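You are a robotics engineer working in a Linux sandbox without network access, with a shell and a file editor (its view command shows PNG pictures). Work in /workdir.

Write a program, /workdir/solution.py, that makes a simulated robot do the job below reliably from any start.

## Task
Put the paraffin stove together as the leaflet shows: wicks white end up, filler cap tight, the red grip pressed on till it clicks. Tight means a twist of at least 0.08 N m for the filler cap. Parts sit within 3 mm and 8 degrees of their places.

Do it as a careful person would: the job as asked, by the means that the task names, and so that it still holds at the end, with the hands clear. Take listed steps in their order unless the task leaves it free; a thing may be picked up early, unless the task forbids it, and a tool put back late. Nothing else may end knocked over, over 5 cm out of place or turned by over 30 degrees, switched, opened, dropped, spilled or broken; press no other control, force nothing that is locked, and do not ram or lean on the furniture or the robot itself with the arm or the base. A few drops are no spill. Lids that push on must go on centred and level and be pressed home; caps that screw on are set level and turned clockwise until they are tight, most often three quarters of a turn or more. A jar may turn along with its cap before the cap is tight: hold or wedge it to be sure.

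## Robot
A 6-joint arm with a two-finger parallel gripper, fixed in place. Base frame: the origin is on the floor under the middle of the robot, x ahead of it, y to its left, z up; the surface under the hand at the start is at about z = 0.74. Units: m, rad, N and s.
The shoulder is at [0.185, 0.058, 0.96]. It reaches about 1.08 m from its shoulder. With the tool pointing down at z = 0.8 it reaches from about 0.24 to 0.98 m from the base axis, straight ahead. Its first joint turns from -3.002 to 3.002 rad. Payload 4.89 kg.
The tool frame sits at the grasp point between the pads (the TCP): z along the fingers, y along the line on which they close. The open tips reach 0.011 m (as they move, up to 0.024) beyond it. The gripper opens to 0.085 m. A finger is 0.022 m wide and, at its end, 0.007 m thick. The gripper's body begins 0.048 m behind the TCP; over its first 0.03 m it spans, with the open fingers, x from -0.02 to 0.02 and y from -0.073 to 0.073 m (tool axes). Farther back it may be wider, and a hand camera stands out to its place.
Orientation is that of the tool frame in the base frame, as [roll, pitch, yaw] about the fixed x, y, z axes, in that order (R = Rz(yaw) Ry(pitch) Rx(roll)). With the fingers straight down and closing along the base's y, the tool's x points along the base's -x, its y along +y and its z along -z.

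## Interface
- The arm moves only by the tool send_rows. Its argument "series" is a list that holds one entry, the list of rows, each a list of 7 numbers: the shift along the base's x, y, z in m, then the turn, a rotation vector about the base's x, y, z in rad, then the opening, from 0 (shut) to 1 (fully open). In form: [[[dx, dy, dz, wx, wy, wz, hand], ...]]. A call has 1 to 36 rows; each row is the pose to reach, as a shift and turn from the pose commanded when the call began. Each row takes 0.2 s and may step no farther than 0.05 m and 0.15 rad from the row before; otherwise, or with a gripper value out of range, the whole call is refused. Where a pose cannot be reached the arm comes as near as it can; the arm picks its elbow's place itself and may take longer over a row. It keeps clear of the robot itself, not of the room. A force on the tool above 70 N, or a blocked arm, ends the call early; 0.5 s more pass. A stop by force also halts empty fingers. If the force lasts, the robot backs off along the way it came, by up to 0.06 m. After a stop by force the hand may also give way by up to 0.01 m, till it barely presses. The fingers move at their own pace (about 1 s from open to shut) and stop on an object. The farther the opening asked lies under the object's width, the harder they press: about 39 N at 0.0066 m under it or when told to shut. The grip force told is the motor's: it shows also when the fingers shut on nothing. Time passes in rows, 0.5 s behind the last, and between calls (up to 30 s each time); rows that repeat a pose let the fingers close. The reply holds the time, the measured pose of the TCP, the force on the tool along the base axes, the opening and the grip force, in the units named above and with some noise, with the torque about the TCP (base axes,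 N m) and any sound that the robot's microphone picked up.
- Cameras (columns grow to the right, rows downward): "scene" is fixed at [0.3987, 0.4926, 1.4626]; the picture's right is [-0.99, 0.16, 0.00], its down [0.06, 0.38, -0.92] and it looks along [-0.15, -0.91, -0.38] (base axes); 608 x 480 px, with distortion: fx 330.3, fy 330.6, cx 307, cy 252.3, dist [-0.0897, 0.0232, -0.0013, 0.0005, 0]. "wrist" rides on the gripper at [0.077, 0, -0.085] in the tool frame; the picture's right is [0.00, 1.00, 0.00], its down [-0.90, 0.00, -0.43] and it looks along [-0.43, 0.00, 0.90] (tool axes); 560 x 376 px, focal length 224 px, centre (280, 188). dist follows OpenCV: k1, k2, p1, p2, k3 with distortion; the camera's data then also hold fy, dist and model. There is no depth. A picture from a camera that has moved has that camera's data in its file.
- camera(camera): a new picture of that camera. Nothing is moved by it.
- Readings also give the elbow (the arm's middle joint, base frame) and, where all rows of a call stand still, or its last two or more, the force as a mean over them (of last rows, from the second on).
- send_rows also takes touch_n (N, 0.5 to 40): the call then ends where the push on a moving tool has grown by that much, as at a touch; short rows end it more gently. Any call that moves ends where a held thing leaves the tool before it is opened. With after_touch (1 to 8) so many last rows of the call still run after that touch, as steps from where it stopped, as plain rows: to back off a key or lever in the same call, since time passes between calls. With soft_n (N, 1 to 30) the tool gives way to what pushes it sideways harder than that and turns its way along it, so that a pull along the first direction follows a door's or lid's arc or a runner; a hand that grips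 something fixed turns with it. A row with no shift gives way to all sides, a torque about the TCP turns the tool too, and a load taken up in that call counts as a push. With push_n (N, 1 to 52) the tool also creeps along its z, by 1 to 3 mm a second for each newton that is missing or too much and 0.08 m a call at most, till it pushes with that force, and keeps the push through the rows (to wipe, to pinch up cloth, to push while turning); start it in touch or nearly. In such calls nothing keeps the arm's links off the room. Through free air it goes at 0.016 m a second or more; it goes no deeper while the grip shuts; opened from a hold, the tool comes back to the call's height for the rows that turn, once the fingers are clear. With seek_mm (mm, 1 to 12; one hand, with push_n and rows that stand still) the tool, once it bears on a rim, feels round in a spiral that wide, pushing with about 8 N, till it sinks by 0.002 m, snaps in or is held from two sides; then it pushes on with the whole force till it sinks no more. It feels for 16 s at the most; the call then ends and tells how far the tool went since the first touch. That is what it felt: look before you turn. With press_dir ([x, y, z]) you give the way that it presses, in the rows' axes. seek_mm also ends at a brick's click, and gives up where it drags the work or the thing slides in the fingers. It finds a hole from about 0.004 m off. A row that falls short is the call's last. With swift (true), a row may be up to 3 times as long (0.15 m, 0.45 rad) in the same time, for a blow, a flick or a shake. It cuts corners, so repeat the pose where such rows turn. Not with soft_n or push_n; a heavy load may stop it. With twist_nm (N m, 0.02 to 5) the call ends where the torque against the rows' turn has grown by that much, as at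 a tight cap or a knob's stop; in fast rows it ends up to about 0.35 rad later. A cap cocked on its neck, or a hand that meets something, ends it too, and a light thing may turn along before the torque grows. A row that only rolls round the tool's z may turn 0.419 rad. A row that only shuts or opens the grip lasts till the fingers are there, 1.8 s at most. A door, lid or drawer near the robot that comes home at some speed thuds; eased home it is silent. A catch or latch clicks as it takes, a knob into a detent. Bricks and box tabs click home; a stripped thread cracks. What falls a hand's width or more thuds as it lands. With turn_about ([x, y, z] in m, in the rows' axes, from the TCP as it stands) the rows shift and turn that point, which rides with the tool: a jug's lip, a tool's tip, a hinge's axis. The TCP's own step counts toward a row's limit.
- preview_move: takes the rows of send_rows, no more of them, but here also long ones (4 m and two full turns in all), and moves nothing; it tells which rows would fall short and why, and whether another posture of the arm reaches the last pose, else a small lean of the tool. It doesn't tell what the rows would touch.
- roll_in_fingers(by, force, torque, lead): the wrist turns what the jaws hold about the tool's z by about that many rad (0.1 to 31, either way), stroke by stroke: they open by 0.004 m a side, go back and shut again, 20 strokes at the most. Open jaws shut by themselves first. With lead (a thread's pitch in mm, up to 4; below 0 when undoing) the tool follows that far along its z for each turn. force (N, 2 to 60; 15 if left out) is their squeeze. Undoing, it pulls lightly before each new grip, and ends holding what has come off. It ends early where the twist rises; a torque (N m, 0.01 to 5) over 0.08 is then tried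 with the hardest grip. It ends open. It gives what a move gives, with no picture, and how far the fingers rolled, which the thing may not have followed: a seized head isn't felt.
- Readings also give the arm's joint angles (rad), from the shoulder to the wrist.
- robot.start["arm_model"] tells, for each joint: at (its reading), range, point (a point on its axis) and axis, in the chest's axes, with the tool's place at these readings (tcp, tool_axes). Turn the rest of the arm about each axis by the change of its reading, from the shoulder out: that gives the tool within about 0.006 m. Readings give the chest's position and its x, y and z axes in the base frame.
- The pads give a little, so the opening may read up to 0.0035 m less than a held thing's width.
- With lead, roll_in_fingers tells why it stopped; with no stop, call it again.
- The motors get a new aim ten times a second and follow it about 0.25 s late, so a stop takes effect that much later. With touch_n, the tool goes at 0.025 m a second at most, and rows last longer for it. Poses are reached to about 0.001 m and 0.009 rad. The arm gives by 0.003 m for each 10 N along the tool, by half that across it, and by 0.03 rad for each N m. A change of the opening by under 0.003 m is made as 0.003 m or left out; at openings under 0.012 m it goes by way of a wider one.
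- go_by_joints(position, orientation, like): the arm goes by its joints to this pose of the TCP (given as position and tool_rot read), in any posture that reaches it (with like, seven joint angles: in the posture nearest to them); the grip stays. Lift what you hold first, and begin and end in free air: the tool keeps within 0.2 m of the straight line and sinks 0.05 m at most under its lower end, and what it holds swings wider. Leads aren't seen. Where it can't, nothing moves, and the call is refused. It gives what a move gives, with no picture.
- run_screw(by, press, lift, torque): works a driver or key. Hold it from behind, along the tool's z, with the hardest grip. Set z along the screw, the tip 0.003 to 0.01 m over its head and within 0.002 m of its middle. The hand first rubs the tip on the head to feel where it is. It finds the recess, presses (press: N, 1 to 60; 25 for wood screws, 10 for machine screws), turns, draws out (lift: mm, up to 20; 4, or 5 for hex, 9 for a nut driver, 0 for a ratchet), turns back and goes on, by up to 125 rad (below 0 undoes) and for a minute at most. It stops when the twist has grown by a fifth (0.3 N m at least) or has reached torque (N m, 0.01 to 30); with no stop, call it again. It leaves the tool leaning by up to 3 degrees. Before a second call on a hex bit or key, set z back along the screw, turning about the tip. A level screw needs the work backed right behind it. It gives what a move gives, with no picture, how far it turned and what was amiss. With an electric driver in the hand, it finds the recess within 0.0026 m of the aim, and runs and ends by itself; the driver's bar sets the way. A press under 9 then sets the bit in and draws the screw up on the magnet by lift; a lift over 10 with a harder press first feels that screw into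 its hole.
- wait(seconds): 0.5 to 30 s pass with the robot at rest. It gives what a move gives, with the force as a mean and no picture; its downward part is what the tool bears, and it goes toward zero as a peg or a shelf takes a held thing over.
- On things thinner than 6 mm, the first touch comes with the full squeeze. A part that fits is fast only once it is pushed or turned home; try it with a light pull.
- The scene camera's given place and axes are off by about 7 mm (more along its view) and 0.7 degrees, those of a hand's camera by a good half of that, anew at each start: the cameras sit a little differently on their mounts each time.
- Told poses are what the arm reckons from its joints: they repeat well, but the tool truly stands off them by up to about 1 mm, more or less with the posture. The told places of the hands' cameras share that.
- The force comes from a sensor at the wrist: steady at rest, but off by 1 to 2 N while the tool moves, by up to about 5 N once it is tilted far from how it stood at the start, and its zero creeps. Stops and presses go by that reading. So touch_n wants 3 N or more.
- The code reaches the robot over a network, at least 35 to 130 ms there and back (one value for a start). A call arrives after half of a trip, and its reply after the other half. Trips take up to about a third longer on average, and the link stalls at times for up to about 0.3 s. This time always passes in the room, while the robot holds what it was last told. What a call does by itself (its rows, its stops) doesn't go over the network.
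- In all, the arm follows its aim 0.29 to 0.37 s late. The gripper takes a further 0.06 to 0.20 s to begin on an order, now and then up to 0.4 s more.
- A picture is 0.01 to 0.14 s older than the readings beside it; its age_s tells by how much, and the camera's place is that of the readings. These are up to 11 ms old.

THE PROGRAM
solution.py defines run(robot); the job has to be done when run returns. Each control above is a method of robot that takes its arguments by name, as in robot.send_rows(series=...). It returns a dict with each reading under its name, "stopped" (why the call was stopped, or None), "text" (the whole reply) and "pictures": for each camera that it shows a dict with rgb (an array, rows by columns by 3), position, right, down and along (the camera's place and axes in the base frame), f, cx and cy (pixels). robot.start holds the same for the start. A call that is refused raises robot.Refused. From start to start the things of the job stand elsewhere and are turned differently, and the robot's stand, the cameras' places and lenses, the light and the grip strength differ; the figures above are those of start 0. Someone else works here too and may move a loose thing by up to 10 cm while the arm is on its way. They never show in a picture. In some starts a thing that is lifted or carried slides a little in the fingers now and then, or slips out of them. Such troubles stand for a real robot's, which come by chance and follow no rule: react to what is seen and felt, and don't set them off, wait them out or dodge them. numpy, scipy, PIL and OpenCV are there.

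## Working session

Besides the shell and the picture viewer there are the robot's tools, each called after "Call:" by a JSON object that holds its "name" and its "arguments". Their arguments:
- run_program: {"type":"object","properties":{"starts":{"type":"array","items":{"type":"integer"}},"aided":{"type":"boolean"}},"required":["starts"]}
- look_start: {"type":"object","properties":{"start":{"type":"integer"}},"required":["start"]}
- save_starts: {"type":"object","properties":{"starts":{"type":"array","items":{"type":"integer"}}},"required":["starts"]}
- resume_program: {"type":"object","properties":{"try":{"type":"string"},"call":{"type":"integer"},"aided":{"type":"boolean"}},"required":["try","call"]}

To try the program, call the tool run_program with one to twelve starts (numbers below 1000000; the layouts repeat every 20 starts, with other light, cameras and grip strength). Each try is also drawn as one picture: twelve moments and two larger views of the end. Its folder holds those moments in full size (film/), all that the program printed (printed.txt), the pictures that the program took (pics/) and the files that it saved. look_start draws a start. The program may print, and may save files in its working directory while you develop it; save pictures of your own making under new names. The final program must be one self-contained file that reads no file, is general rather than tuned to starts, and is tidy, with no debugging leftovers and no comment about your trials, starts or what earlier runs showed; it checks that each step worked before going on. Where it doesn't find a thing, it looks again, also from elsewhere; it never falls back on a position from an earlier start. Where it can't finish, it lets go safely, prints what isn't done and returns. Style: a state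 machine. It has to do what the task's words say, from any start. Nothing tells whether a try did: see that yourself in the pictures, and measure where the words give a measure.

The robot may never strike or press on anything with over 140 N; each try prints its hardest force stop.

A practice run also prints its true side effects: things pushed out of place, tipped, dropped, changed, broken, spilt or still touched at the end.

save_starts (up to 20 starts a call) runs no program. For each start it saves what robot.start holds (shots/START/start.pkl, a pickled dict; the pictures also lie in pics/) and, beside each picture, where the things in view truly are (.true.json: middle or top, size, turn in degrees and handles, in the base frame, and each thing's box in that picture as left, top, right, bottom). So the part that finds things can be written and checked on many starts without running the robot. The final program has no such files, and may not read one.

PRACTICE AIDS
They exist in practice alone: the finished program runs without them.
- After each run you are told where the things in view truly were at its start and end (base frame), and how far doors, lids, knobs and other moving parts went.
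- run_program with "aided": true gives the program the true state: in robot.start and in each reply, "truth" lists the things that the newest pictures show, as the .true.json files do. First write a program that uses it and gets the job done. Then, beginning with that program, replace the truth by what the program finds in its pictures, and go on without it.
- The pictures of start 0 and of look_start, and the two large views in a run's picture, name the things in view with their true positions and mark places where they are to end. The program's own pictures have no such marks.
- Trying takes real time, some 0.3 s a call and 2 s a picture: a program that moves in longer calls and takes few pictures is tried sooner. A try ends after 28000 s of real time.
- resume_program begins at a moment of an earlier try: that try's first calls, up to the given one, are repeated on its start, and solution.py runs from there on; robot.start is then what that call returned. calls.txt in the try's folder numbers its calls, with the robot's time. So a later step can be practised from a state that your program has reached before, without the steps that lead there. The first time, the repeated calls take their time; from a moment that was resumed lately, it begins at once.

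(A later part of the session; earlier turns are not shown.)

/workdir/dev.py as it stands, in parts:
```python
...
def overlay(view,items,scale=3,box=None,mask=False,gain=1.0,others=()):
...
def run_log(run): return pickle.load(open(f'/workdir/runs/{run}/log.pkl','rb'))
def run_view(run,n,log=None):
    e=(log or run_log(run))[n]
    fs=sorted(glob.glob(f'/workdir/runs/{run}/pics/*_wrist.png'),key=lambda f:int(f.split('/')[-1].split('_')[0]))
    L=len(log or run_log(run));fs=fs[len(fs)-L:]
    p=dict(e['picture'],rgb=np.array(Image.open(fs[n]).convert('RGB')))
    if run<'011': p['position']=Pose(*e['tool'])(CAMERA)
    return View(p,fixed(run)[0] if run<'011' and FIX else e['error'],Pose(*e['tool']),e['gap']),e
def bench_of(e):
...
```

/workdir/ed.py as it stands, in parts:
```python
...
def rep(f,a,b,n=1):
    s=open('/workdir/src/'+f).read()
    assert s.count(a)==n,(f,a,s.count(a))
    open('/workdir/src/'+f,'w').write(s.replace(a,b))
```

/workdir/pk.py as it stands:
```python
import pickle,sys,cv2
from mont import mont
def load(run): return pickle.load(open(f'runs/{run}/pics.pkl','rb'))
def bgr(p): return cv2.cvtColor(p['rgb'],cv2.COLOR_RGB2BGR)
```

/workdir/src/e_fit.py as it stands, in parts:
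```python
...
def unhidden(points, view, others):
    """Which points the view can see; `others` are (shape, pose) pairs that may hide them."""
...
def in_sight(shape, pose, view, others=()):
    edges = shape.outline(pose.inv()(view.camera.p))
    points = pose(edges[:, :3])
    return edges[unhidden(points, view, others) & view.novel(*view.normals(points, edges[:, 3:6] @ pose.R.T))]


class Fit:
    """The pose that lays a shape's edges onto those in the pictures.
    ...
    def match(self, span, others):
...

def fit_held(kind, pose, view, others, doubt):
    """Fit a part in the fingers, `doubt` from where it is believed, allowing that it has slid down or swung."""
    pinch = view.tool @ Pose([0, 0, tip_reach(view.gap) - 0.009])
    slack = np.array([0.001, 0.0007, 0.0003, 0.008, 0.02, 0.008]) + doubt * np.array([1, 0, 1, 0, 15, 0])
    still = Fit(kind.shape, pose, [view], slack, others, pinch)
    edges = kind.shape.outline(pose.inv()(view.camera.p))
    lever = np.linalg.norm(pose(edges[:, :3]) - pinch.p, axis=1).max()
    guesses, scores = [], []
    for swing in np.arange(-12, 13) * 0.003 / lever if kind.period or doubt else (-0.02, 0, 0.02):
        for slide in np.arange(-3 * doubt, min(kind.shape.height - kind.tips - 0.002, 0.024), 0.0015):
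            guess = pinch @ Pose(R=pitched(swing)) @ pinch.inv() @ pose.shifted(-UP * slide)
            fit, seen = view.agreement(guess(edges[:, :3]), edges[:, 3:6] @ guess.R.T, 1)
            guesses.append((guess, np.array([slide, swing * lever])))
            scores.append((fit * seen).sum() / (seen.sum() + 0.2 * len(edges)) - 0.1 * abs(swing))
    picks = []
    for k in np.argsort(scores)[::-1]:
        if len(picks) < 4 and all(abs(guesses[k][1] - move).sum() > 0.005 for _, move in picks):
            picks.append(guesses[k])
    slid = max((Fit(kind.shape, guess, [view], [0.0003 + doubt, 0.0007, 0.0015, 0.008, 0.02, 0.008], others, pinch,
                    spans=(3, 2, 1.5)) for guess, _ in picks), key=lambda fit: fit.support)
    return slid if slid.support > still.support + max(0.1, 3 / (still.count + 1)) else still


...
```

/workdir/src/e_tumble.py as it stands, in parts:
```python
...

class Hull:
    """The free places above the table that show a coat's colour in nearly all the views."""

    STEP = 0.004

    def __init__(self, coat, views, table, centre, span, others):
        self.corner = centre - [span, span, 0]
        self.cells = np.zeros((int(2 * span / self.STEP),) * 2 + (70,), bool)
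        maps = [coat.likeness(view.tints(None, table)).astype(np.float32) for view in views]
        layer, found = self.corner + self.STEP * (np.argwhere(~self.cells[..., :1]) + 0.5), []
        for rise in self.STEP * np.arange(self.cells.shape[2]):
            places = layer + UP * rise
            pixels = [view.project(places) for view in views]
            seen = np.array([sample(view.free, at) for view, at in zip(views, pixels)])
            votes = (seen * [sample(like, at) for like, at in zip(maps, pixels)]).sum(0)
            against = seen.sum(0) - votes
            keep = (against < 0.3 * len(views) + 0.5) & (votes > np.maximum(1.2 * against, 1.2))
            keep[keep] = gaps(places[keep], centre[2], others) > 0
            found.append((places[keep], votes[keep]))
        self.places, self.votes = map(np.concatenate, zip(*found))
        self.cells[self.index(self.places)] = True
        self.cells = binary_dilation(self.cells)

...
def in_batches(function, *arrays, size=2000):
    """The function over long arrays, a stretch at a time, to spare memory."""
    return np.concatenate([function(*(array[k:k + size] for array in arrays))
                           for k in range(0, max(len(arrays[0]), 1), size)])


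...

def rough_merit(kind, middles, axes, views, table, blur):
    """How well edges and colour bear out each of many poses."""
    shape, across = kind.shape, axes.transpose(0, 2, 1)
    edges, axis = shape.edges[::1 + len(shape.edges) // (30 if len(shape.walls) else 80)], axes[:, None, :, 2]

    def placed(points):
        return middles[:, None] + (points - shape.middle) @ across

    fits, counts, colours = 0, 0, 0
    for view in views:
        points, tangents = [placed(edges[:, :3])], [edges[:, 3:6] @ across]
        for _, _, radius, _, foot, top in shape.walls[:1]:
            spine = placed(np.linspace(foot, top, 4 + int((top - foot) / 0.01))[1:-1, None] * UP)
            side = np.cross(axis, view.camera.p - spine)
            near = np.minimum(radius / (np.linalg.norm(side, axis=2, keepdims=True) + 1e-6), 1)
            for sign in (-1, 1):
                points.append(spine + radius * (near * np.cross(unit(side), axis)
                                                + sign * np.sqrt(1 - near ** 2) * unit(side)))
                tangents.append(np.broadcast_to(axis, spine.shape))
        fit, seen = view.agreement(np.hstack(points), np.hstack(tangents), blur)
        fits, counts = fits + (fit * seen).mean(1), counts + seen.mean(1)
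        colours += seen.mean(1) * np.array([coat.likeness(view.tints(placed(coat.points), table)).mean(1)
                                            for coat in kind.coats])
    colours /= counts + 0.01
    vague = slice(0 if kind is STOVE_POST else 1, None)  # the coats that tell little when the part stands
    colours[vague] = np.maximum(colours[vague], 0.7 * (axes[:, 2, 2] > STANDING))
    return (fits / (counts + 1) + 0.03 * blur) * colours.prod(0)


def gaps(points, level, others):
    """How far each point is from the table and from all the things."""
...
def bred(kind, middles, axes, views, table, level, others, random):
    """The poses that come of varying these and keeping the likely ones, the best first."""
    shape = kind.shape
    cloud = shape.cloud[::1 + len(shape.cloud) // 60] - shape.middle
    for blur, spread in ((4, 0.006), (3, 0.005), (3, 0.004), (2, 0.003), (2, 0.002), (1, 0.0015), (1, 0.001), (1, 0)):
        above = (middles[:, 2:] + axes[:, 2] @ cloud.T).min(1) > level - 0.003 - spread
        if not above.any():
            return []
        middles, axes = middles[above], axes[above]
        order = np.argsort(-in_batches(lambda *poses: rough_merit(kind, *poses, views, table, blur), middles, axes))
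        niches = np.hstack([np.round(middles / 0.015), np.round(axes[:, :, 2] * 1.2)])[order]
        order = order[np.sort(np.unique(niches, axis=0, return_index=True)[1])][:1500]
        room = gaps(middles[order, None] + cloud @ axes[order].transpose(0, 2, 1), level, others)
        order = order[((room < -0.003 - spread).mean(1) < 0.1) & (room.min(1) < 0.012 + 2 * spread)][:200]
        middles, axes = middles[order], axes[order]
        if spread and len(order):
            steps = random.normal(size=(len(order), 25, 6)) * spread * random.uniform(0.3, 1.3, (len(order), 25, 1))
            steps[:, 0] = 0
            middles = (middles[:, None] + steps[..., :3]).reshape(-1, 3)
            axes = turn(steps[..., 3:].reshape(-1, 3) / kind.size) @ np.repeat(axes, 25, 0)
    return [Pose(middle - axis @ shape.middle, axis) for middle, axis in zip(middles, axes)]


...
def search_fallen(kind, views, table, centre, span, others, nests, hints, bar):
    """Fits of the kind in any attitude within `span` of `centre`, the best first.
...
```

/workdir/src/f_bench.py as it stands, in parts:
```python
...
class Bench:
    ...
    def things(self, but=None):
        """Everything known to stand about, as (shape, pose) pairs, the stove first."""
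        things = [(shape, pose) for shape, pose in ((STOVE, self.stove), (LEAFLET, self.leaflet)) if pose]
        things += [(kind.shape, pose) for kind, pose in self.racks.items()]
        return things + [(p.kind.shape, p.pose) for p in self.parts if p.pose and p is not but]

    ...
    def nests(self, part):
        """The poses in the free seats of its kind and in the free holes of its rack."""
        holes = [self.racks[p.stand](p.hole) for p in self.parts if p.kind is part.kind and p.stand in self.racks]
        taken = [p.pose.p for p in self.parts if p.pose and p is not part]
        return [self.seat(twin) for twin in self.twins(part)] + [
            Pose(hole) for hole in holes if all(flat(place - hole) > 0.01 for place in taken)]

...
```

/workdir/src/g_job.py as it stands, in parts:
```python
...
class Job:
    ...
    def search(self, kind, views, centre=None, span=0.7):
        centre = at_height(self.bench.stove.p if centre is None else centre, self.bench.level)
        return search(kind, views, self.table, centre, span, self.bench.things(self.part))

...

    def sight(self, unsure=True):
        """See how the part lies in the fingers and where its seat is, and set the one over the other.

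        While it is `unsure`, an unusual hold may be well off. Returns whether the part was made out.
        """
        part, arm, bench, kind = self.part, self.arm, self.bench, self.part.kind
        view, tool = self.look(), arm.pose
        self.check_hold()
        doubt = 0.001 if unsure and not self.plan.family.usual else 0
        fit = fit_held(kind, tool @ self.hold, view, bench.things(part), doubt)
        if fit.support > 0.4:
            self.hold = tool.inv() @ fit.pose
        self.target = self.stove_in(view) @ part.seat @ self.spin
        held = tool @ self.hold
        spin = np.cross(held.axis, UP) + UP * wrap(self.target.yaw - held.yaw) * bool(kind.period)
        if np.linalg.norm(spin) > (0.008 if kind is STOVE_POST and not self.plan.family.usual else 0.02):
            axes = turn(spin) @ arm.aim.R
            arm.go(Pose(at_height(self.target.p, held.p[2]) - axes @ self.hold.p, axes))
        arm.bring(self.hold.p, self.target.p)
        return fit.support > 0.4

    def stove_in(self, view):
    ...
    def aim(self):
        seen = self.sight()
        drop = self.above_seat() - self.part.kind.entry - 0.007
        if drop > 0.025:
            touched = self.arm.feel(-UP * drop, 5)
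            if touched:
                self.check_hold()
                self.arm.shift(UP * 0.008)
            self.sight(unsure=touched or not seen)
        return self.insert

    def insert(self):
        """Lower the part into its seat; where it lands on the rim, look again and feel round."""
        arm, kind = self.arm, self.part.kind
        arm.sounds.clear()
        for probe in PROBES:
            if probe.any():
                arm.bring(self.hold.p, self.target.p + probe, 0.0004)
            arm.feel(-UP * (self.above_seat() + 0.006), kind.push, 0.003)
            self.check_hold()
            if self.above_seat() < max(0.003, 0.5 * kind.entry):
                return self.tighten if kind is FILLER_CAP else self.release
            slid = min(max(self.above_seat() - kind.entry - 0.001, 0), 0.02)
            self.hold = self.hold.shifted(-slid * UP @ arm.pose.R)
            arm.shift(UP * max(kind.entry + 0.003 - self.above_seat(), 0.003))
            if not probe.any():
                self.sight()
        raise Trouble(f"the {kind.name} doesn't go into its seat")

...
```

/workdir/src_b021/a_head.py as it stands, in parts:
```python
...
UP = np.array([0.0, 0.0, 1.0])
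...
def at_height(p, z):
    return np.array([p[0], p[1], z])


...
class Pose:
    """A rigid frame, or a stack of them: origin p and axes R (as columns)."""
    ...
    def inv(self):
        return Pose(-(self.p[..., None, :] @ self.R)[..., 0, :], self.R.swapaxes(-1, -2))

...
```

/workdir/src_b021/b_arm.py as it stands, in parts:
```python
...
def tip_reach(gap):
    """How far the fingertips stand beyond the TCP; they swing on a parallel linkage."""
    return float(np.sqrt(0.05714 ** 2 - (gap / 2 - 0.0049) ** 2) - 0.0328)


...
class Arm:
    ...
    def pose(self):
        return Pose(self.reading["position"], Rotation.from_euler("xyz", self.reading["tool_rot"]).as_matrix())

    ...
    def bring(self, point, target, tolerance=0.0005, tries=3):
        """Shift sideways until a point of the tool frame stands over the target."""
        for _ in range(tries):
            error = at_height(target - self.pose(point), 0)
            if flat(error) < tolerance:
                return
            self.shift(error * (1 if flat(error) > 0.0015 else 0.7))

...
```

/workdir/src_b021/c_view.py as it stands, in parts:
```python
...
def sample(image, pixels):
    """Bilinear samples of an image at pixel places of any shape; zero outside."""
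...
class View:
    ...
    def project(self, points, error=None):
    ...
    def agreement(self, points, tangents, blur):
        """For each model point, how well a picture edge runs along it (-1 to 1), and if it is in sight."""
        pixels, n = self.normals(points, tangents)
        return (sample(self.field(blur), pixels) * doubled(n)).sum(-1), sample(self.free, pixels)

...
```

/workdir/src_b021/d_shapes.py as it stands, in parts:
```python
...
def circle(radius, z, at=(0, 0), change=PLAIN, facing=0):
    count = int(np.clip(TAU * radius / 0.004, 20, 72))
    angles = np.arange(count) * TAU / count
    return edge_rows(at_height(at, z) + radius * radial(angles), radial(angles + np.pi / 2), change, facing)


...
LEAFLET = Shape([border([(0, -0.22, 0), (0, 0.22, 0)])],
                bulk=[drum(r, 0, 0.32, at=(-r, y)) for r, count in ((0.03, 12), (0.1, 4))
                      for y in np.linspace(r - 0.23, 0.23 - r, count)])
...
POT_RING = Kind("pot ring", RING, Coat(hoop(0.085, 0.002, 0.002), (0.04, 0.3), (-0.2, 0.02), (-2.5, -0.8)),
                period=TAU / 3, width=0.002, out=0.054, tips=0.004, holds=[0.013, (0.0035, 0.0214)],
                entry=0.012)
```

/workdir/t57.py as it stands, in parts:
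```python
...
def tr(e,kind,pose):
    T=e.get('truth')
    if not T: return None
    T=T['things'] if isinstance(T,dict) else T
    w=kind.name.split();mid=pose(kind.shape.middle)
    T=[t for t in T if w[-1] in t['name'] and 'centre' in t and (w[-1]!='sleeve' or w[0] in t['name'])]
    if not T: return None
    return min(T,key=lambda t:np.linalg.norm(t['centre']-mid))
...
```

View /workdir/v/a.png

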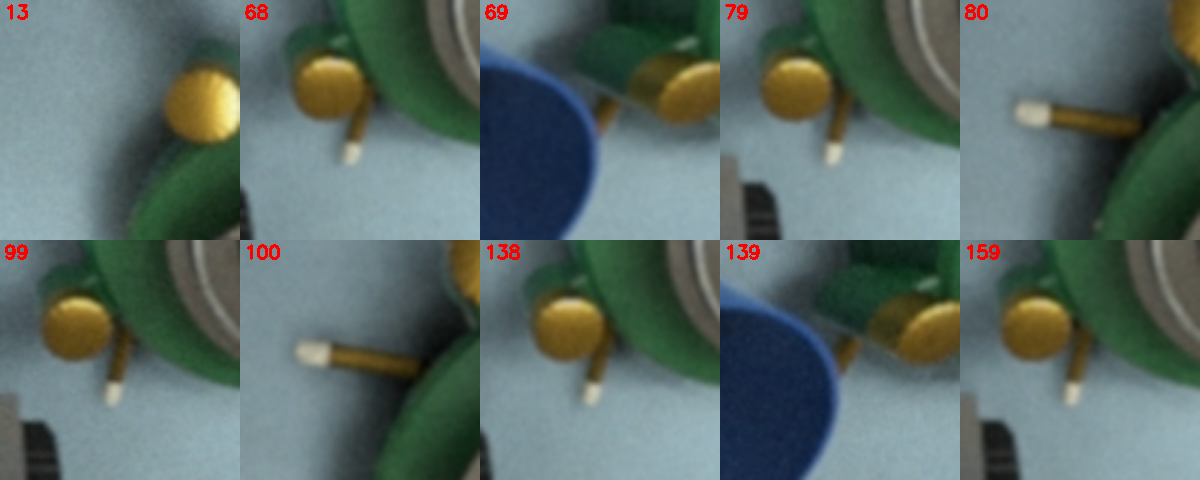

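```bash
cd /workdir && cat > t66.py <<'EOF'
# regression: all logged hunts of aided runs; is the lost part among the clues?
import sys
exec(open('/workdir/dev.py').read())
from multiprocessing import Pool
cv2.setNumThreads(1)
def cases():
    out=[]
    for f in sorted(glob.glob('runs/*/log.pkl')):
        run=f.split('/')[1]
        if run[:3] not in('015','024','025'): continue
        L=run_log(run);k=0;last={}
        while k<len(L)-4:
            if all(e['state']=='hunt' for e in L[k:k+5]) and L[k]['truth']:
                last[L[k]['part']]=last.get(L[k]['part'],0)+1
                if last[L[k]['part']]<=4: out.append((run,k))
                k+=5
            else: k+=1
    return out
def one(c):
    run,k=c;L=run_log(run);e=L[k+4];b=bench_of(e);part=b.parts[e['part']];kind=part.kind;w=kind.name.split()
    T=[t for x in L[k:k+10] for t in (x['truth']['things'] if isinstance(x['truth'],dict) else x['truth'] or []) if x['part']==e['part'] and x['state'] in('hunt','inspect')]
    T=[t for t in T if w[-1] in t['name'] and 'centre' in t and (w[-1]!='sleeve' or w[0] in t['name']) and t['centre'][2]>.7]
    known=[p.pose(kind.shape.middle) for p in b.parts if p.kind is kind and p.pose]
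    T=[np.array(t['centre']) for t in T if all(np.linalg.norm(t['centre']-q)>.008 for q in known)]
    if not T: return None
    V=[run_view(run,n,L)[0] for n in range(k,k+5)];centre=at_height(np.mean([v.tool.p for v in V[:3]],0),b.level)
    P=T[0];vis=sum(unhidden(P[None],v,b.things())[0] for v in V)
    if abs(P-centre)[:2].max()>.33 or vis<2: return None
    t=time.time();F=search_fallen(kind,V,e['table'],centre,.35,b.things(),b.nests(part),[],.45)
    C=[f for f in F[:3] if f.merit>.3*F[0].merit];d=[np.linalg.norm(f.pose(kind.shape.middle)-P) for f in C]
    rank=next((i for i,x in enumerate(d) if x<.03),-1)
    return run,k,kind.name,int(vis),rank,round(C[rank].merit) if rank>=0 else 0,len(C),round(time.time()-t)
if __name__=='__main__':
    R=[r for r in Pool(2).imap(one,cases()) if r];pickle.dump(R,open(sys.argv[1],'wb'))
    print(len(R),'first',sum(r[4]==0 for r in R),'later',sum(r[4]>0 for r in R),'missed',sum(r[4]<0 for r in R),'time',np.mean([r[7] for r in R]),max(r[7] for r in R))
    print([r[:6] for r in R if r[4]!=0])
EOF
export OMP_NUM_THREADS=1 OPENBLAS_NUM_THREADS=1; (time python3 t66.py h0.pkl) > h0.txt 2>&1 &
sleep 5; cd /workdir; for s in 93 30; do echo "== $s"; grep -B14 -A3 "INDUCED DROP\|held thing left" runs/025_start$s/trace.txt | awk '/^(lift|carry) /{s=$2} /^ +t[0-9]/{last=$0} /!!/{print s,$0}' | cut -c1-90; done; grep -A12 '^lift post#14' runs/025_start93/trace.txt | head -16 | cut -c1-170; grep -A12 '^lift post#14' runs/025_start30/trace.txt | head -16 | cut -c1-170
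```

```text
== 93
filler   !! Trouble('INDUCED DROP')
wick#4   !! Trouble('INDUCED DROP')
wick#7   !! Trouble('INDUCED DROP')
wick#7   !! Trouble('stopped in row 11: the held thing left the tool; the commanded pose i
wick#8   !! Trouble('the wick has left the fingers')
wick#8   !! Trouble('the fingers shut to 0.0000 m, which is not the wick')
flame   !! Trouble('INDUCED DROP')
large   !! Trouble('INDUCED DROP')
post#16   !! Trouble('INDUCED DROP')
== 30
filler   !! Trouble('INDUCED DROP')
wick#3   !! Trouble('INDUCED DROP')
wick#5   !! Trouble('INDUCED DROP')
wick#5   !! Trouble('stopped in row 13: the held thing left the tool; the commanded pose i
small   !! Trouble('INDUCED DROP')
flame   !! Trouble('INDUCED DROP')
post#16   !! Trouble('INDUCED DROP')
pot   !! Trouble('stopped in row 7: the held thing left the tool; the commanded pose is no
lift post#14
      t2688.7 [865.1 -243.6 921.7] F [0.2, 0.5, -1.7] gap 17.0 
carry post#14
      t2694.6 [661.8 -618.8 1098.8] F [-0.1, 0.6, -1.2] gap 17.0 
aim post#14
     TRUE-held (true [0.7 -0.5 0.2] t0)
   pic 265
     held sup 0.71 67 moved [0.0 0.4 -0.0] tilt 0.002 (true [0.6 -0.7 0.2] t0)
     fit STOVE sup 0.53 184 [0.2 2.6 0.0 0.0 0.0 0.1] 
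      t2696.1 [661.9 -617.3 1099.8] F [0.1, 0.0, -1.9] gap 17.0 
      t2703.7 [662.4 -617.5 964.3] F [0.3, 0.5, -1.0] gap 17.0 
     TRUE-held (true [-0.0 0.0 -0.3] t0)
   pic 266
lift post#14
      t1140.5 [866.7 -103.5 920.9] F [-0.9, 0.7, -0.6] gap 17.3 
carry post#14
      t1146.3 [663.8 -479.7 1098.5] F [-0.9, 0.2, -0.5] gap 17.3 
aim post#14
     TRUE-held (true [-0.4 -0.2 0.3] t0)
   pic 128
     held sup 0.78 67 moved [0.5 0.6 0.0] tilt 0.004 (true [-0.4 -0.6 0.3] t0)
     fit STOVE sup 0.44 287 [0.2 0.0 0.0 0.0 0.0 -0.0] 
     fit ASSEMBLY sup 0.58 859 [0.3 -0.0 0.0 0.0 0.0 -0.1] 
     fit ASSEMBLY sup 0.58 860 [0.4 -0.1 0.0 0.0 0.0 0.0] 
     fit ASSEMBLY sup 0.57 860 [0.4 -0.1 0.0 0.0 0.0 -1.0] 
     fit ASSEMBLY sup 0.58 860 [-0.0 0.0 0.0 0.0 0.0 -11.3] 
```

```bash
cd /workdir; for s in 93 30; do echo "== $s"; grep -m1 -A9 '^lift post#16' runs/025_start$s/trace.txt | cut -c1-200; done; echo; cat drops.py | head -30; python3 - <<'EOF'
import glob,re,pickle,numpy as np
# every post drop: where it was let go and where it ended, in the stove's frame (x toward the robot's edge)
for f in sorted(glob.glob('/workdir/runs/0[12]*/trace.txt')):
    L=open(f).read().splitlines();st='';pos=None;out=None
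    try: S=pickle.load(open(f[:-9]+'log.pkl','rb'))[-1]['stove']
    except Exception: continue
    loc=lambda p:np.round((np.array(p)-S[0]*1000)@S[1]).astype(int).tolist()
    for l in L:
        if l[:1].isalpha(): st=l
        m=re.match(r' +t[\d.]+ \[(.*?)\]',l)
        if m: pos=[float(x) for x in m[1].split()]
        if '!!' in l and 'post' in st and re.search('DROP|left the',l): out=[f[14:26],st.split()[1],loc(pos)]
        if out and 'FALLEN s' in l and st.startswith('inspect'):
            m=re.search(r's([\d.]+) m(\d+) c[\d.]+ t(\d+) \[(.*?)\]',l)
            if float(m[1])>=.6 and int(m[2])>=10: print(*out,'->',loc([float(x) for x in m[4].split()]),'t'+m[3]);out=None
        if out and st.startswith('give_up'): print(*out,'-> LOST');out=None
EOF
```

```text
== 93
lift post#16
      t2912.5 [815.7 -193.8 920.7] F [0.7, 0.8, -1.6] gap 17.0 
carry post#16
      t2917.1 [545.4 -509.3 1098.7] F [0.8, 0.6, -0.9] gap 30.1 heard: thud, thud, thud
      t2918.7 [545.3 -509.0 1118.7] F [0.0, 0.4, -1.5] gap 0.0 
  !! Trouble('INDUCED DROP')
recover post#16
      t2920.2 [545.5 -509.0 1148.5] F [0.5, 0.6, -1.1] gap 0.0 
inspect post#16
hunt post#16
== 30
lift post#16
      t1211.0 [816.1 -51.7 920.8] F [-1.2, 0.7, -0.8] gap 17.7 
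carry post#16
      t1215.2 [563.1 -348.4 1098.3] F [-0.7, 0.8, -0.1] gap 30.0 heard: thud
      t1216.8 [563.3 -348.5 1117.9] F [-0.8, 0.4, -0.7] gap 0.0 heard: thud, thud
  !! Trouble('INDUCED DROP')
recover post#16
      t1218.3 [563.4 -348.4 1148.6] F [-0.6, 0.0, -0.4] gap 0.0 
inspect post#16
hunt post#16

exec(open('/workdir/dev.py').read())
import os,sys,collections
def cases(pattern='011*'):
    out=[]
    for d in sorted(glob.glob('runs/'+pattern)):
        run=os.path.basename(d);log=run_log(run);g=collections.defaultdict(list)
        for e in log:
            if e['state']=='lost' and 'centre' in e: g[e['part']].append(e['n'])
        out+=[(run,i,ns) for i,ns in g.items()]
    return out
def things(e):
    T=e['truth'];return T['things'] if isinstance(T,dict) else T
012_start52/ post#14 [16, -382, 333] -> [20, -410, 76] t0
012_start53/ post#16 [88, -326, 239] -> [95, -409, 76] t0
012_start54/ post#16 [81, -271, 279] -> [76, -278, 8] t89
012_start55/ post#14 [12, -384, 331] -> [19, -410, 76] t0
013_start56/ post#16 [72, -216, 319] -> LOST
013_start58/ post#16 [54, 61, 378] -> [-272, 63, 12] t94
013_start59/ post#16 [87, -355, 221] -> [91, -410, 76] t0
013_start61/ post#15 [55, -319, 331] -> [67, -448, 30] t109
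013_start63/ post#16 [58, 5, 379] -> [173, -169, 6] t91
013_start64/ post#16 [68, -104, 398] -> [140, -139, 8] t89
013_start66/ post#14 [-26, -255, 332] -> [-2, -253, 8] t89
013_start66/ post#14 [-61, 281, 55] -> [-59, 279, 8] t89
013_start67/ post#16 [60, -22, 379] -> LOST
015_start80/ post#15 [55, -410, 331] -> [55, -410, 76] t0
015_start81/ post#15 [54, -319, 331] -> [59, -493, 22] t102
015_start82/ post#16 [64, -49, 381] -> LOST
015_start83/ post#16 [56, 34, 378] -> [157, 89, 31] t111
015_start84/ post#15 [55, -410, 331] -> [55, -410, 76] t0
015_start85/ post#15 [54, -249, 330] -> [53, -223, 8] t89
015_start86/ post#15 [53, -180, 333] -> [32, -157, 38] t64
015_start86/ post#15 [47, -75, 273] -> [-7, -185, 9] t90
015_start87/ post#16 [91, -410, 201] -> [91, -410, 76] t0
015_start88/ post#14 [-33, -230, 335] -> [-65, -236, 8] t89
015_start89/ post#14 [-23, -254, 331] -> [-12, -230, 10] t87
015_start90/ post#15 [52, -135, 352] -> [125, -153, 8] t89
015_start90/ post#15 [142, -135, 67] -> [127, -149, 8] t89
015_start91/ post#15 [59, -409, 331] -> [58, -409, 76] t0
024_start116 post#14 [19, -411, 201] -> [20, -411, 76] t0
024_start116 post#15 [53, -181, 331] -> [81, -163, 8] t89
024_start117 post#14 [-96, -25, 379] -> [-235, -138, 8] t89
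024_start117 post#16 [55, 62, 379] -> [-36, 46, 189] t78
024_start118 post#15 [55, -330, 286] -> [55, -410, 76] t0
024_start118 post#16 [80, -263, 298] -> [90, -217, 7] t89
024_start119 post#15 [54, -410, 331] -> [55, -410, 76] t0
024_start119 post#16 [76, -216, 318] -> [74, -232, 8] t89
024_start120 post#15 [53, -112, 366] -> [146, -163, 8] t89
024_start120 post#16 [54, -112, 366] -> [131, -142, 8] t89
024_start121 post#15 [55, -410, 331] -> [55, -410, 76] t0
024_start121 post#16 [72, -161, 358] -> [102, -162, 8] t89
024_start122 post#14 [4, -359, 331] -> [19, -410, 76] t0
024_start122 post#15 [54, -410, 332] -> [55, -410, 76] t0
024_start123 post#14 [-73, -102, 358] -> [-131, -148, 8] t88
024_start123 post#16 [68, -362, 223] -> [91, -410, 76] t0
025_start114 post#16 [83, -299, 258] -> [95, -279, 8] t89
025_start118 post#14 [-24, -256, 334] -> [-32, -235, 8] t89
025_start30/ post#16 [60, -22, 378] -> LOST
025_start37/ post#14 [4, -359, 333] -> [-8, -411, 96] t22
025_start71/ post#14 [19, -410, 201] -> [19, -410, 76] t0
025_start93/ post#16 [58, 6, 379] -> [-106, -3, 131] t4
```

```bash
cd /workdir; awk '/held thing left the tool/{f=1} f&&/^(aim|insert|take|check|set_aside|give_up)|FALLEN|PLAN|PLACE|!!|held sup|above seat|STOVE MOVED/{print} /SKIPPED/{if(f)exit}' runs/025_start93/trace.txt | sed -E 's/ ; .*//; s/ +/ /g; s/\.[0-9]([] )])/\1/g; s/Trouble//' | cut -c1-110 | head -42; cat h0.txt
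```

```text
 !! ('stopped in row 11: the held thing left the tool; the commanded pose is now the measured one')
 FALLEN s0.80 m46 c1.00 t87 [598 -419 744] (true [-0 -0 1] t90)
 FALLEN s0.80 m41 c1.00 t89 [598 -419 745] (true [-0 -0 0] t90)
 PLAN cost 25 rescue aside slant 15 lean 90 tcp [15 5 30]
 PLAN cost 25 rescue aside slant 15 lean 90 tcp [15 5 30]
take wick#7
set_aside wick#7
 PLACE [360 -790 744] tilt 90 slant 15
 FALLEN s0.77 m48 c1.00 t89 [337 -772 745] (true [-0 0 0] t90)
 PLAN cost 8 rescue direct slant 39 lean 50 tcp [21 0 59]
take wick#7
aim wick#7
 held sup 0.48 25 moved [-1 -0 -1] tilt 0.034 (true [-0 -0 1] t1)
 held sup 0.67 22 moved [-2 0 -1] tilt 0.046 (true [-1 -0 1] t1)
 above seat 41 off [0 -0] tilt 0.005
insert wick#7
 held sup 0.65 23 moved [-0 -0 -2] tilt 0.040 (true [-1 -0 1] t4)
 !! ("the wick doesn't go into its seat")
set_aside wick#7
 PLACE [392 -548 737] tilt 0 slant 50
 FALLEN s0.73 m38 c1.00 t90 [373 -561 745] (true [-1 0 1] t90)
 PLAN cost 5 rescue direct slant 50 lean 40 tcp [-19 0 63]
take wick#7
aim wick#7
 held sup 0.71 38 moved [-6 -0 15] tilt 0.242 (true [-5 6 9] t1)
 held sup 0.49 36 moved [0 0 -0] tilt 0.010 (true [-3 3 11] t14)
 above seat 41 off [0 0] tilt 0.010
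insert wick#7
 held sup 0.63 36 moved [1 0 -1] tilt 0.048 (true [-4 3 11] t17)
 above seat 16 off [3 -0] tilt 0.008
check wick#7
 FALLEN s0.71 m24 c0.99 t86 [623 -533 833] (true [-0 -0 1] t90)
 PLAN cost 27 rescue aside slant 6 lean 80 tcp [-22 0 47]
take wick#7
 !! ('the fingers met something on the way to the wick')
 FALLEN s0.73 m31 c0.98 t86 [623 -533 833] (true [0 -0 1] t90)
 PLAN cost 28 rescue aside slant 16 lean 70 tcp [-22 0 33]
take wick#7
 !! ('the fingers met something on the way to the wick')
 FALLEN s0.71 m31 c1.00 t86 [622 -532 834] (true [0 -1 0] t90)
 PLAN cost 33 rescue aside slant 6 lean 80 tcp [-22 0 47]
take wick#7
```

```bash
cd /workdir; cat > t67.py <<'EOF'
exec(open('/workdir/t57.py').read().split('def one')[0])
ims=[]
L=run_log('025_start93');ns=[e['n'] for e in L if e['part']==7 and e['state'] in('aim','insert')];print(ns)
for run,n in [('025_start93',k) for k in (ns[0],ns[1],ns[3],ns[4])]+[('015_start80',76)]:
    v,e=run_view(run,n);b=bench_of(e);part=b.parts[e['part']];k=part.kind;H=Pose(*e['hold']);others=b.things(part)
    pinch=v.tool@Pose([0,0,tip_reach(v.gap)-.009])
    still=Fit(k.shape,v.tool@H,[v],[.002,.0007,.0013,.008,.035,.008],others,pinch);f=fit_held(k,v.tool@H,v,others,.001)
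    t=tr(e,k,v.tool@H);print(run,n,'still %.2f'%still.support,still.count,'chosen %.2f'%f.support,f.count,'nominal err',((t['centre']-(v.tool@H)(k.shape.middle))@v.tool.R*1000).round(1))
    im=overlay(v,[(k.shape,v.tool@H)],4,others=others);c=(v.project((v.tool@H)(k.shape.middle))+.5)*4
    for q in v.project(f.pose(in_sight(k.shape,f.pose,v,others)[:,:3])): cv2.circle(im,tuple(((q+.5)*4-.5).round().astype(int).tolist()),1,(0,255,0),-1)
    ims.append(cv2.getRectSubPix(im,(240,400),(float(c[0]),float(c[1])-40)))
cv2.imwrite('v/a.png',np.hstack(ims))
EOF
python3 t67.py; cat h0.txt; sed -n '/^WICK = /,/^[A-Z_]* = /p' src/d_shapes.py
```

```text
[86, 87, 88, 94, 95, 96]
025_start93 86 still 0.48 25 chosen 0.48 25 nominal err [ 0.6 -0.3 -0.9]
025_start93 87 still 0.67 22 chosen 0.67 22 nominal err [ 1.   0.6 -0.5]
025_start93 94 still 0.57 37 chosen 0.71 38 nominal err [-0.1  0.1 -1.2]
025_start93 95 still 0.48 37 chosen 0.48 37 nominal err [  0.3   0.2 -13. ]
015_start80 76 still 0.61 33 chosen 0.73 33 nominal err [-0.1 -0.1 -1.1]
WICK = Shape([circle(0.0047, 0.0587, facing=-1), circle(0.0053, 0.044, change=FROM_WHITE, facing=1),
              circle(0.005, 0.001, facing=1)], [drum(0.0053, 0.002, 0.058)])
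SMALL_SLEEVE = sleeve(0.033, 0.075, 0.003)
```

View /workdir/v/a.png

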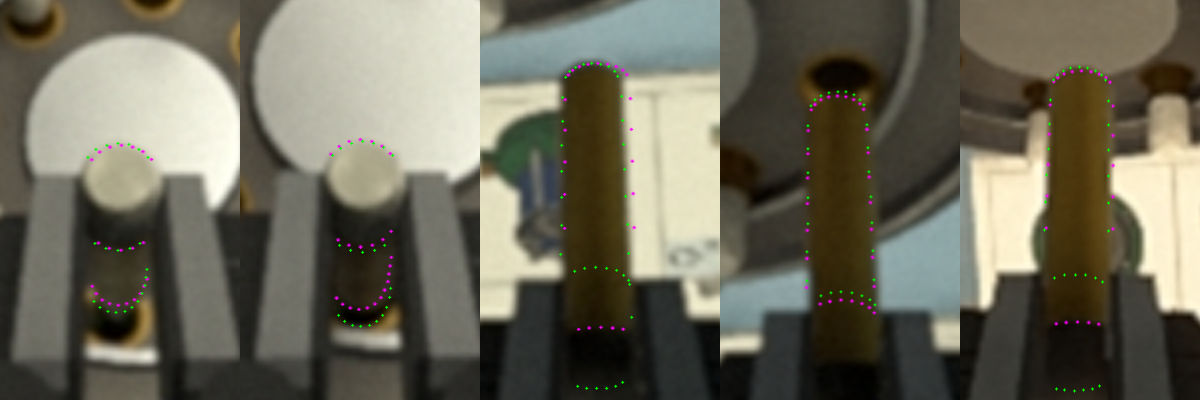

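```bash
cd /workdir; cat h0.txt; mkdir -p /tmp/keep; python3 - <<'EOF'
from ed import rep
rep('e_fit.py','''def fit_held(kind, pose, view, others, doubt):
    """Fit a part in the fingers, `doubt` from where it is believed, allowing that it has slid down or swung."""
''','''def fit_held(kind, pose, view, others, doubt, swung):
    """Fit a part in the fingers, `doubt` from where it is believed; it may have slid down, and `swung` far."""
''')
rep('e_fit.py','''if kind.period or doubt else (-0.02, 0, 0.02):''','''if swung else (-0.02, 0, 0.02):''')
rep('g_job.py','''    def sight(self, unsure=True):
        """See how the part lies in the fingers and where its seat is, and set the one over the other.

        While it is `unsure`, an unusual hold may be well off. Returns whether the part was made out.
        """
''','''    def sight(self, jolted):
        """See how the part lies in the fingers and where its seat is, and set the one over the other.

        If it was `jolted`, a part that is held from the side may have swung. Returns whether it was made out.
        """
''')
rep('g_job.py','''        doubt = 0.001 if unsure and not self.plan.family.usual else 0
        fit = fit_held(kind, tool @ self.hold, view, bench.things(part), doubt)
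''','''        doubt = 0 if self.plan.family.usual else 0.001
        fit = fit_held(kind, tool @ self.hold, view, bench.things(part), doubt, kind is POT_RING or jolted and doubt)
''')
rep('g_job.py','''        seen = self.sight()
''','''        seen = self.sight(jolted=False)
''')
rep('g_job.py','''self.sight(unsure=touched or not seen)''','''self.sight(jolted=touched or not seen)''')
rep('g_job.py','''            if not probe.any():
                self.sight()''','''            if not probe.any():
                self.sight(jolted=True)''')
EOF
cat > t68.py <<'EOF'
exec(open('/workdir/t57.py').read().split('def one')[0])
E=[]
for run in [f.split('/')[1] for f in sorted(glob.glob('runs/*/log.pkl')) if f.split('/')[1]>='012']:
    L=run_log(run)
    for e in L:
        if e['hold'] and e['state']=='aim':
            b=bench_of(e);part=b.parts[e['part']];k=part.kind;H=Pose(*e['hold'])
            if np.degrees(np.pi-H.tilt)>32 and k is not POT_RING:
                v,_=run_view(run,e['n'],L);others=b.things(part);row=[];s='%s %3d %-8s'%(run,e['n'],k.name[:8])
                for d,sw in ((.001,True),(.001,False),(0,False)):
                    f=fit_held(k,v.tool@H,v,others,d,sw);h=v.tool.inv()@f.pose;t=tr(e,k,f.pose)
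                    err=1000*np.linalg.norm(t['centre']-f.pose(k.shape.middle)) if t else np.nan;row.append((err,np.degrees(np.arcsin((h.R@H.R.T)[0,2]))))
                    s+=' | s%.2f sw%5.1f e%.1f'%(f.support,row[-1][1],err)
                E.append([r[0] for r in row])
                if np.ptp([r[1] for r in row])>2 or np.ptp(E[-1])>1.2: print(s)
print(len(E),np.nanmean(E,0),np.nanmedian(E,0))
EOF
python3 t68.py; cat h0.txt
```

```text
013_start59  90 wick     | s0.79 sw -4.3 e2.0 | s0.79 sw -4.3 e2.0 | s0.83 sw -1.4 e1.4
013_start61  37 wick     | s0.68 sw -5.9 e2.6 | s0.72 sw -1.6 e0.7 | s0.67 sw -1.6 e0.9
014_start72  56 small sl | s0.87 sw -3.7 enan | s0.63 sw  0.0 enan | s0.64 sw -0.0 enan
015_start80  76 wick     | s0.73 sw-10.3 e10.4 | s0.61 sw -0.3 e1.9 | s0.81 sw  0.6 e1.0
015_start87  52 wick     | s0.80 sw -2.5 e1.1 | s0.80 sw -2.5 e1.1 | s0.90 sw -1.3 e11.6
015_start87  72 wick     | s0.88 sw -0.1 e1.1 | s0.84 sw  0.2 e3.4 | s0.88 sw  0.4 e2.5
024_start120 105 post     | s0.70 sw -1.4 e2.4 | s0.70 sw -1.4 e2.4 | s0.62 sw -1.4 e1.2
025_start118  48 wick     | s0.75 sw 13.2 e3.6 | s0.62 sw -0.2 e2.6 | s0.66 sw -0.1 e2.2
025_start37 210 wick     | s0.77 sw  6.7 e1.7 | s0.58 sw -0.5 e2.7 | s0.67 sw -1.2 e2.8
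025_start93  43 wick     | s0.89 sw -4.0 e1.3 | s0.89 sw -4.0 e1.3 | s0.88 sw -1.0 e1.2
025_start93  94 wick     | s0.71 sw-13.5 e12.9 | s0.70 sw -0.7 e3.5 | s0.73 sw -1.0 e3.3
113 [1.5697 1.4014 1.3303] [1.1796 1.1796 1.019 ]
```

```bash
cd /workdir; python3 - <<'EOF'
from ed import rep
rep('e_fit.py','''def fit_held(kind, pose, view, others, doubt, swung):
    """Fit a part in the fingers, `doubt` from where it is believed; it may have slid down, and `swung` far."""
''','''def fit_held(kind, pose, view, others, doubt, firmness):
    """Fit a part in the fingers, `doubt` from where it is believed, allowing that it has slid down or swung.

    A swing shows poorly, so each radian of it has to be borne out by `firmness` more support.
    """
    def merit(fit):
        return fit.support - firmness * np.linalg.norm(fit.pose.axis - pose.axis)

''')
rep('e_fit.py','''if swung else (-0.02, 0, 0.02):''','''if kind.period or doubt else (-0.02, 0, 0.02):''')
rep('e_fit.py','''for guess, _ in picks), key=lambda fit: fit.support)
    return slid if slid.support > still.support + max''','''for guess, _ in picks), key=merit)
    return slid if merit(slid) > merit(still) + max''')
rep('g_job.py','''        If it was `jolted`, a part that is held from the side may have swung. Returns whether it was made out.
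''','''        The pot ring swings easily, other parts hardly unless they were `jolted`.
''')
rep('g_job.py','''doubt, kind is POT_RING or jolted and doubt)''','''doubt, 0 if jolted or kind is POT_RING else 0.7)''')
rep('g_job.py','''        arm.bring(self.hold.p, self.target.p)
        return fit.support > 0.4
''','''        arm.bring(self.hold.p, self.target.p)
''')
rep('g_job.py','''        seen = self.sight(jolted=False)
''','''        self.sight(jolted=False)
''')
rep('g_job.py','''self.sight(jolted=touched or not seen)''','''self.sight(jolted=touched)''')
EOF
sed -i 's/((.001,True),(.001,False),(0,False))/((.001,0),(.001,.7),(.001,1))/' t68.py; python3 t68.py; cat h0.txt; grep -n "fit_held" src/g_job.py
```

```text
013_start61  37 wick     | s0.68 sw -5.9 e2.6 | s0.68 sw -5.9 e2.6 | s0.55 sw -3.9 e1.2
015_start80  76 wick     | s0.73 sw-10.3 e10.4 | s0.71 sw  0.4 e0.6 | s0.71 sw  0.4 e0.6
025_start118  48 wick     | s0.75 sw 13.2 e3.6 | s0.62 sw -0.2 e2.6 | s0.62 sw -0.2 e2.6
025_start37 210 wick     | s0.77 sw  6.7 e1.7 | s0.77 sw  6.7 e1.7 | s0.58 sw -0.5 e2.7
025_start93  94 wick     | s0.71 sw-13.5 e12.9 | s0.70 sw -0.7 e3.5 | s0.70 sw -0.7 e3.5
113 [1.5697 1.3743 1.3704] [1.1796 1.16   1.16  ]
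359:        fit = fit_held(kind, tool @ self.hold, view, bench.things(part), doubt, 0 if jolted or kind is POT_RING else 0.7)
```

```bash
cd /workdir; python3 - <<'EOF'
from ed import rep
rep('g_job.py','''        doubt = 0 if self.plan.family.usual else 0.001
        fit = fit_held(kind, tool @ self.hold, view, bench.things(part), doubt, 0 if jolted or kind is POT_RING else 0.7)
''','''        doubt, firmness = 0 if self.plan.family.usual else 0.001, 0 if jolted or kind is POT_RING else 0.7
        fit = fit_held(kind, tool @ self.hold, view, bench.things(part), doubt, firmness)
''')
rep('e_tumble.py','''class Hull:
    """The free places above the table that show a coat's colour in nearly all the views."""
''','''def in_view(points, view, others):
    """Which points are not behind one of the bulky things."""
    bulky = [(shape, pose) for shape, pose in others if shape.radius > 0.03 and shape is not LEAFLET]
    return in_batches(lambda some: unhidden(some, view, bulky), points, size=5000)


class Hull:
    """The free places above the table that show a coat's colour in nearly all the views that reach them."""
''')
rep('e_tumble.py','''            votes = (seen * [sample(like, at) for like, at in zip(maps, pixels)]).sum(0)
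            against = seen.sum(0) - votes
            keep = (against < 0.3 * len(views) + 0.5) & (votes > np.maximum(1.2 * against, 1.2))
            keep[keep] = gaps(places[keep], centre[2], others) > 0
''','''            liked = np.array([sample(like, at) for like, at in zip(maps, pixels)])
            keep = (seen * liked).sum(0) > 1.2
            keep[keep] = gaps(places[keep], centre[2], others) > 0
            seen[:, keep] *= [in_view(places[keep], view, others) for view in views]
            votes = (seen * liked).sum(0)
            against = seen.sum(0) - votes
            keep &= (against < 0.3 * len(views) + 0.5) & (votes > np.maximum(1.2 * against, 1.2))
''')
rep('e_tumble.py','''def rough_merit(kind, middles, axes, views, table, blur):''','''def rough_merit(kind, middles, axes, views, table, others, blur):''')
rep('e_tumble.py','''        fit, seen = view.agreement(np.hstack(points), np.hstack(tangents), blur)
''','''        fit, seen = view.agreement(np.hstack(points), np.hstack(tangents), blur)
        seen *= in_view(middles, view, others)[:, None] | (not kind.rod)
''')
rep('e_tumble.py','''        order = np.argsort(-in_batches(lambda *poses: rough_merit(kind, *poses, views, table, blur), middles, axes))
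''','''        merits = in_batches(lambda *poses: rough_merit(kind, *poses, views, table, others, blur), middles, axes)
        order = np.argsort(-merits)
''')
EOF
grep -n "^LEAFLET" -A3 src/d_shapes.py; grep -n "_RACK = " -A4 src/d_shapes.py | cut -c1-150; sleep 500; cat h0.txt
```

```text
180:LEAFLET = Shape([border([(0, -0.22, 0), (0, 0.22, 0)])],
181-                bulk=[drum(r, 0, 0.32, at=(-r, y)) for r, count in ((0.03, 12), (0.1, 4))
182-                      for y in np.linspace(r - 0.23, 0.23 - r, count)])
183-WICK_HOLES = np.array([(x, y, 0) for y in (-0.017, 0.017) for x in (-0.045, -0.015, 0.015, 0.045)])
185:WICK_RACK = rack(0.124, 0.067, 0.022, WICK_HOLES)
186:POST_RACK = rack(0.109, 0.04, 0.03, POST_HOLES)
187-
188-
189-# ---------------------------------------------------------------- kinds of things
190-
```

```bash
cd /workdir; cat h0.txt; pgrep -af t66; ls -la h0.pkl 2>&1; diff -r src_b021 src | grep -c '^[<>]'; grep -n "in_view" src/*.py
```

```text
ls: cannot access 'h0.pkl': No such file or directory
105
src/e_tumble.py:5:def in_view(points, view, others):
src/e_tumble.py:28:            seen[:, keep] *= [in_view(places[keep], view, others) for view in views]
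src/e_tumble.py:81:        seen *= in_view(middles, view, others)[:, None] | (not kind.rod)
```

```bash
cd /workdir; ps -o pid,etime,time,pcpu,rss,stat -p 22364,22365,22366; python3 - <<'EOF'
__name__='x';exec(open('/workdir/t66.py').read())
print(len(cases()))
t=time.time();print(one(('025_start37',77)) ,one(('025_start37',97)),[c for c in cases() if c[0]=='025_start37'])
EOF
```

```text
  PID     ELAPSED     TIME %CPU   RSS STAT
22364       15:44 00:00:01  0.1 126128 Sl
22365       15:44 00:15:03 95.6 263352 R
22366       15:44 00:15:02 95.5 278964 R
180
('025_start37', 77, 'wick', 2, 0, 23, 1, 46) ('025_start37', 97, 'wick', 2, 0, 24, 1, 45) [('025_start37', 10), ('025_start37', 32), ('025_start37', 52), ('025_start37', 67), ('025_start37', 77), ('025_start37', 194), ('025_start37', 217), ('025_start37', 232), ('025_start37', 259), ('025_start37', 269), ('025_start37', 284), ('025_start37', 294)]
```

```bash
cd /workdir; while pgrep -f "t66.py h0.pkl" >/dev/null; do sleep 5; done; export OMP_NUM_THREADS=1 OPENBLAS_NUM_THREADS=1; (time python3 t66.py h1.pkl) > h1.txt 2>&1; cat h0.txt h1.txt
```

```text
Still running in the background as job /tmp/bash_jobs.1000/95272f1f4bd6 (pid 22563).
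```

```bash
cd /workdir; cat h0.txt h1.txt 2>&1; pgrep -af t66.py; cat /tmp/bash_jobs.1000/95272f1f4bd6/rc 2>&1
```

```text
128 first 122 later 1 missed 5 time 19.5 40
[('015_start91', 99, 'wick', 4, 1, 35), ('015_start91', 305, 'pot ring', 5, -1, 0), ('025_start37', 67, 'wick', 2, -1, 0), ('025_start37', 77, 'wick', 2, -1, 0), ('025_start37', 269, 'post', 5, -1, 0), ('025_start37', 294, 'post', 2, -1, 0)]

real	21m5.313s
user	39m20.940s
sys	0m1.985s
cat: /tmp/bash_jobs.1000/95272f1f4bd6/rc: No such file or directory
```

```bash
cd /workdir; awk '/^check wick#7/{f=1} f&&/^take|PLAN|!!|TOUCH/{print} /SKIPPED/{if(f)exit}' runs/025_start93/trace.txt | grep -v '^take' | sed -E 's/ +/ /g; s/Trouble//; s/the fingers met something on the way to the wick/MET/' | cut -c1-90 | paste - - - | cut -c1-200 | head -9; cat > t69.py <<'EOF'
exec(open('/workdir/dev.py').read())
run='025_start93';L=run_log(run);P=np.array([.623,-.533,.834]);ims=[]
for n in (98,99,101,103):
    v,e=run_view(run,n,L);b=bench_of(e);c=v.project(P)
    ims.append(cv2.resize(cv2.getRectSubPix(v.picture['rgb'][...,::-1].copy(),(120,120),tuple(map(float,c))),None,fx=2.5,fy=2.5,interpolation=cv2.INTER_CUBIC))
w=b.parts[7].pose;print(b.stove.inv()(w.p),b.stove.inv()(w(UP*.059)))
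cv2.imwrite('v/a.png',np.hstack(ims))
EOF
python3 t69.py; awk '/^aim post/{f=1;buf=""} f{buf=buf"\n"$0} /post doesn.t go/{print buf;exit}' runs/025_start114/trace.txt | grep -E "held|STOVE|above|TRUE" | cut -c1-120
```

```text
 PLAN cost 27.0 rescue aside slant 6 lean 80 tcp [-22.4 0.0 47.8]	 t1161.6 [633.5 -548.1 866.5] F [-0.2, 0.9, -0.8] gap 22.9 TOUCH	 !! ('MET')
 PLAN cost 28.7 rescue aside slant 16 lean 70 tcp [-22.8 0.0 33.8]	 t1217.2 [625.0 -536.6 862.3] F [1.2, 0.3, 0.7] gap 22.9 TOUCH	 !! ('MET')
 PLAN cost 33.3 rescue aside slant 6 lean 80 tcp [-22.4 0.0 47.8]	 t1267.0 [634.2 -549.1 878.7] F [0.3, 0.5, -0.6] gap 22.9 TOUCH	 !! ('MET')
 PLAN cost 29.2 rescue aside slant 35 lean 120 tcp [-22.5 0.0 48.3]	 t1320.7 [628.6 -542.1 869.2] F [-0.9, 0.5, -0.1] gap 23.2 TOUCH	 !! ('MET')
[ 0.0162 -0.0381  0.0919] [-0.0419 -0.0286  0.0962]
     TRUE-held (true [-1.1 -0.7 0.4] t0)
     held sup 0.71 21 moved [-0.9 0.4 -0.3] tilt 0.010 (true [-1.4 -0.7 1.0] t0)
     fit STOVE sup 0.45 124 [0.2 0.2 0.0 0.0 0.0 -0.1] 
     TRUE-held (true [-1.1 -0.7 1.9] t1)
     held sup 0.76 20 moved [-0.5 0.0 -0.0] tilt 0.005 (true [-0.9 -0.4 2.3] t1)
     fit STOVE sup 0.47 46 [0.2 0.1 0.0 0.0 0.0 0.3] 
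   above seat 27.5 off [-0.3 -0.1] tilt 0.005
     TRUE-held (true [-1.3 0.0 1.5] t0)
     held sup 0.70 20 moved [-0.0 0.0 0.1] tilt 0.003 (true [-1.3 -0.1 1.5] t0)
     fit STOVE sup 0.50 45 [0.3 0.1 0.0 0.0 0.0 -0.1] 
```

View /workdir/v/a.png

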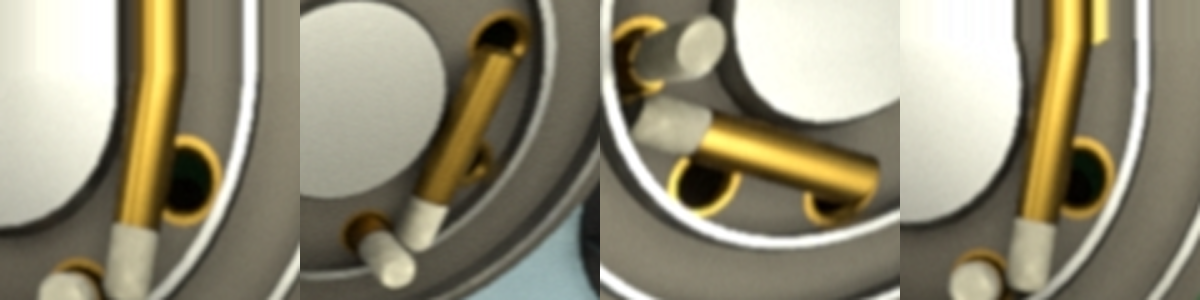

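```bash
cd /workdir; cat h1.txt; python3 - <<'EOF'
import pickle,numpy as np,collections
A=pickle.load(open('h0.pkl','rb'));B=pickle.load(open('h1.pkl','rb'));D=collections.defaultdict(list)
for a,b in zip(A,B):
    D[a[2]].append((a[5],b[5],a[7],b[7]))
    if b[5]<.7*a[5]: print('weaker',a,b[4:])
for k,v in D.items(): print(k,len(v),np.mean(v,0).round(1))
EOF
```

```text
128 first 125 later 1 missed 2 time 34.2265625 60
[('015_start91', 99, 'wick', 4, 1, 33), ('025_start37', 259, 'post', 5, -1, 0), ('025_start37', 294, 'post', 2, -1, 0)]

real	36m51.285s
user	72m33.358s
sys	0m2.847s
weaker ('025_start37', 259, 'post', 5, 0, 11, 2, 24) (-1, 0, 2, 39)
wick 44 [52.7 53.2 19.8 35.8]
flame spreader 11 [142.1 141.8  11.   27.9]
heat shield 5 [228.2 246.   12.8  22.6]
post 38 [64.  66.7 24.4 38. ]
small sleeve 10 [237.2 236.3  16.8  36.3]
filler cap 3 [59.  56.  16.  19.3]
large sleeve 7 [317.3 323.3  20.1  44.7]
pot ring 9 [426.7 427.8  16.1  20.4]
red grip 1 [167. 167.  10.  23.]
```

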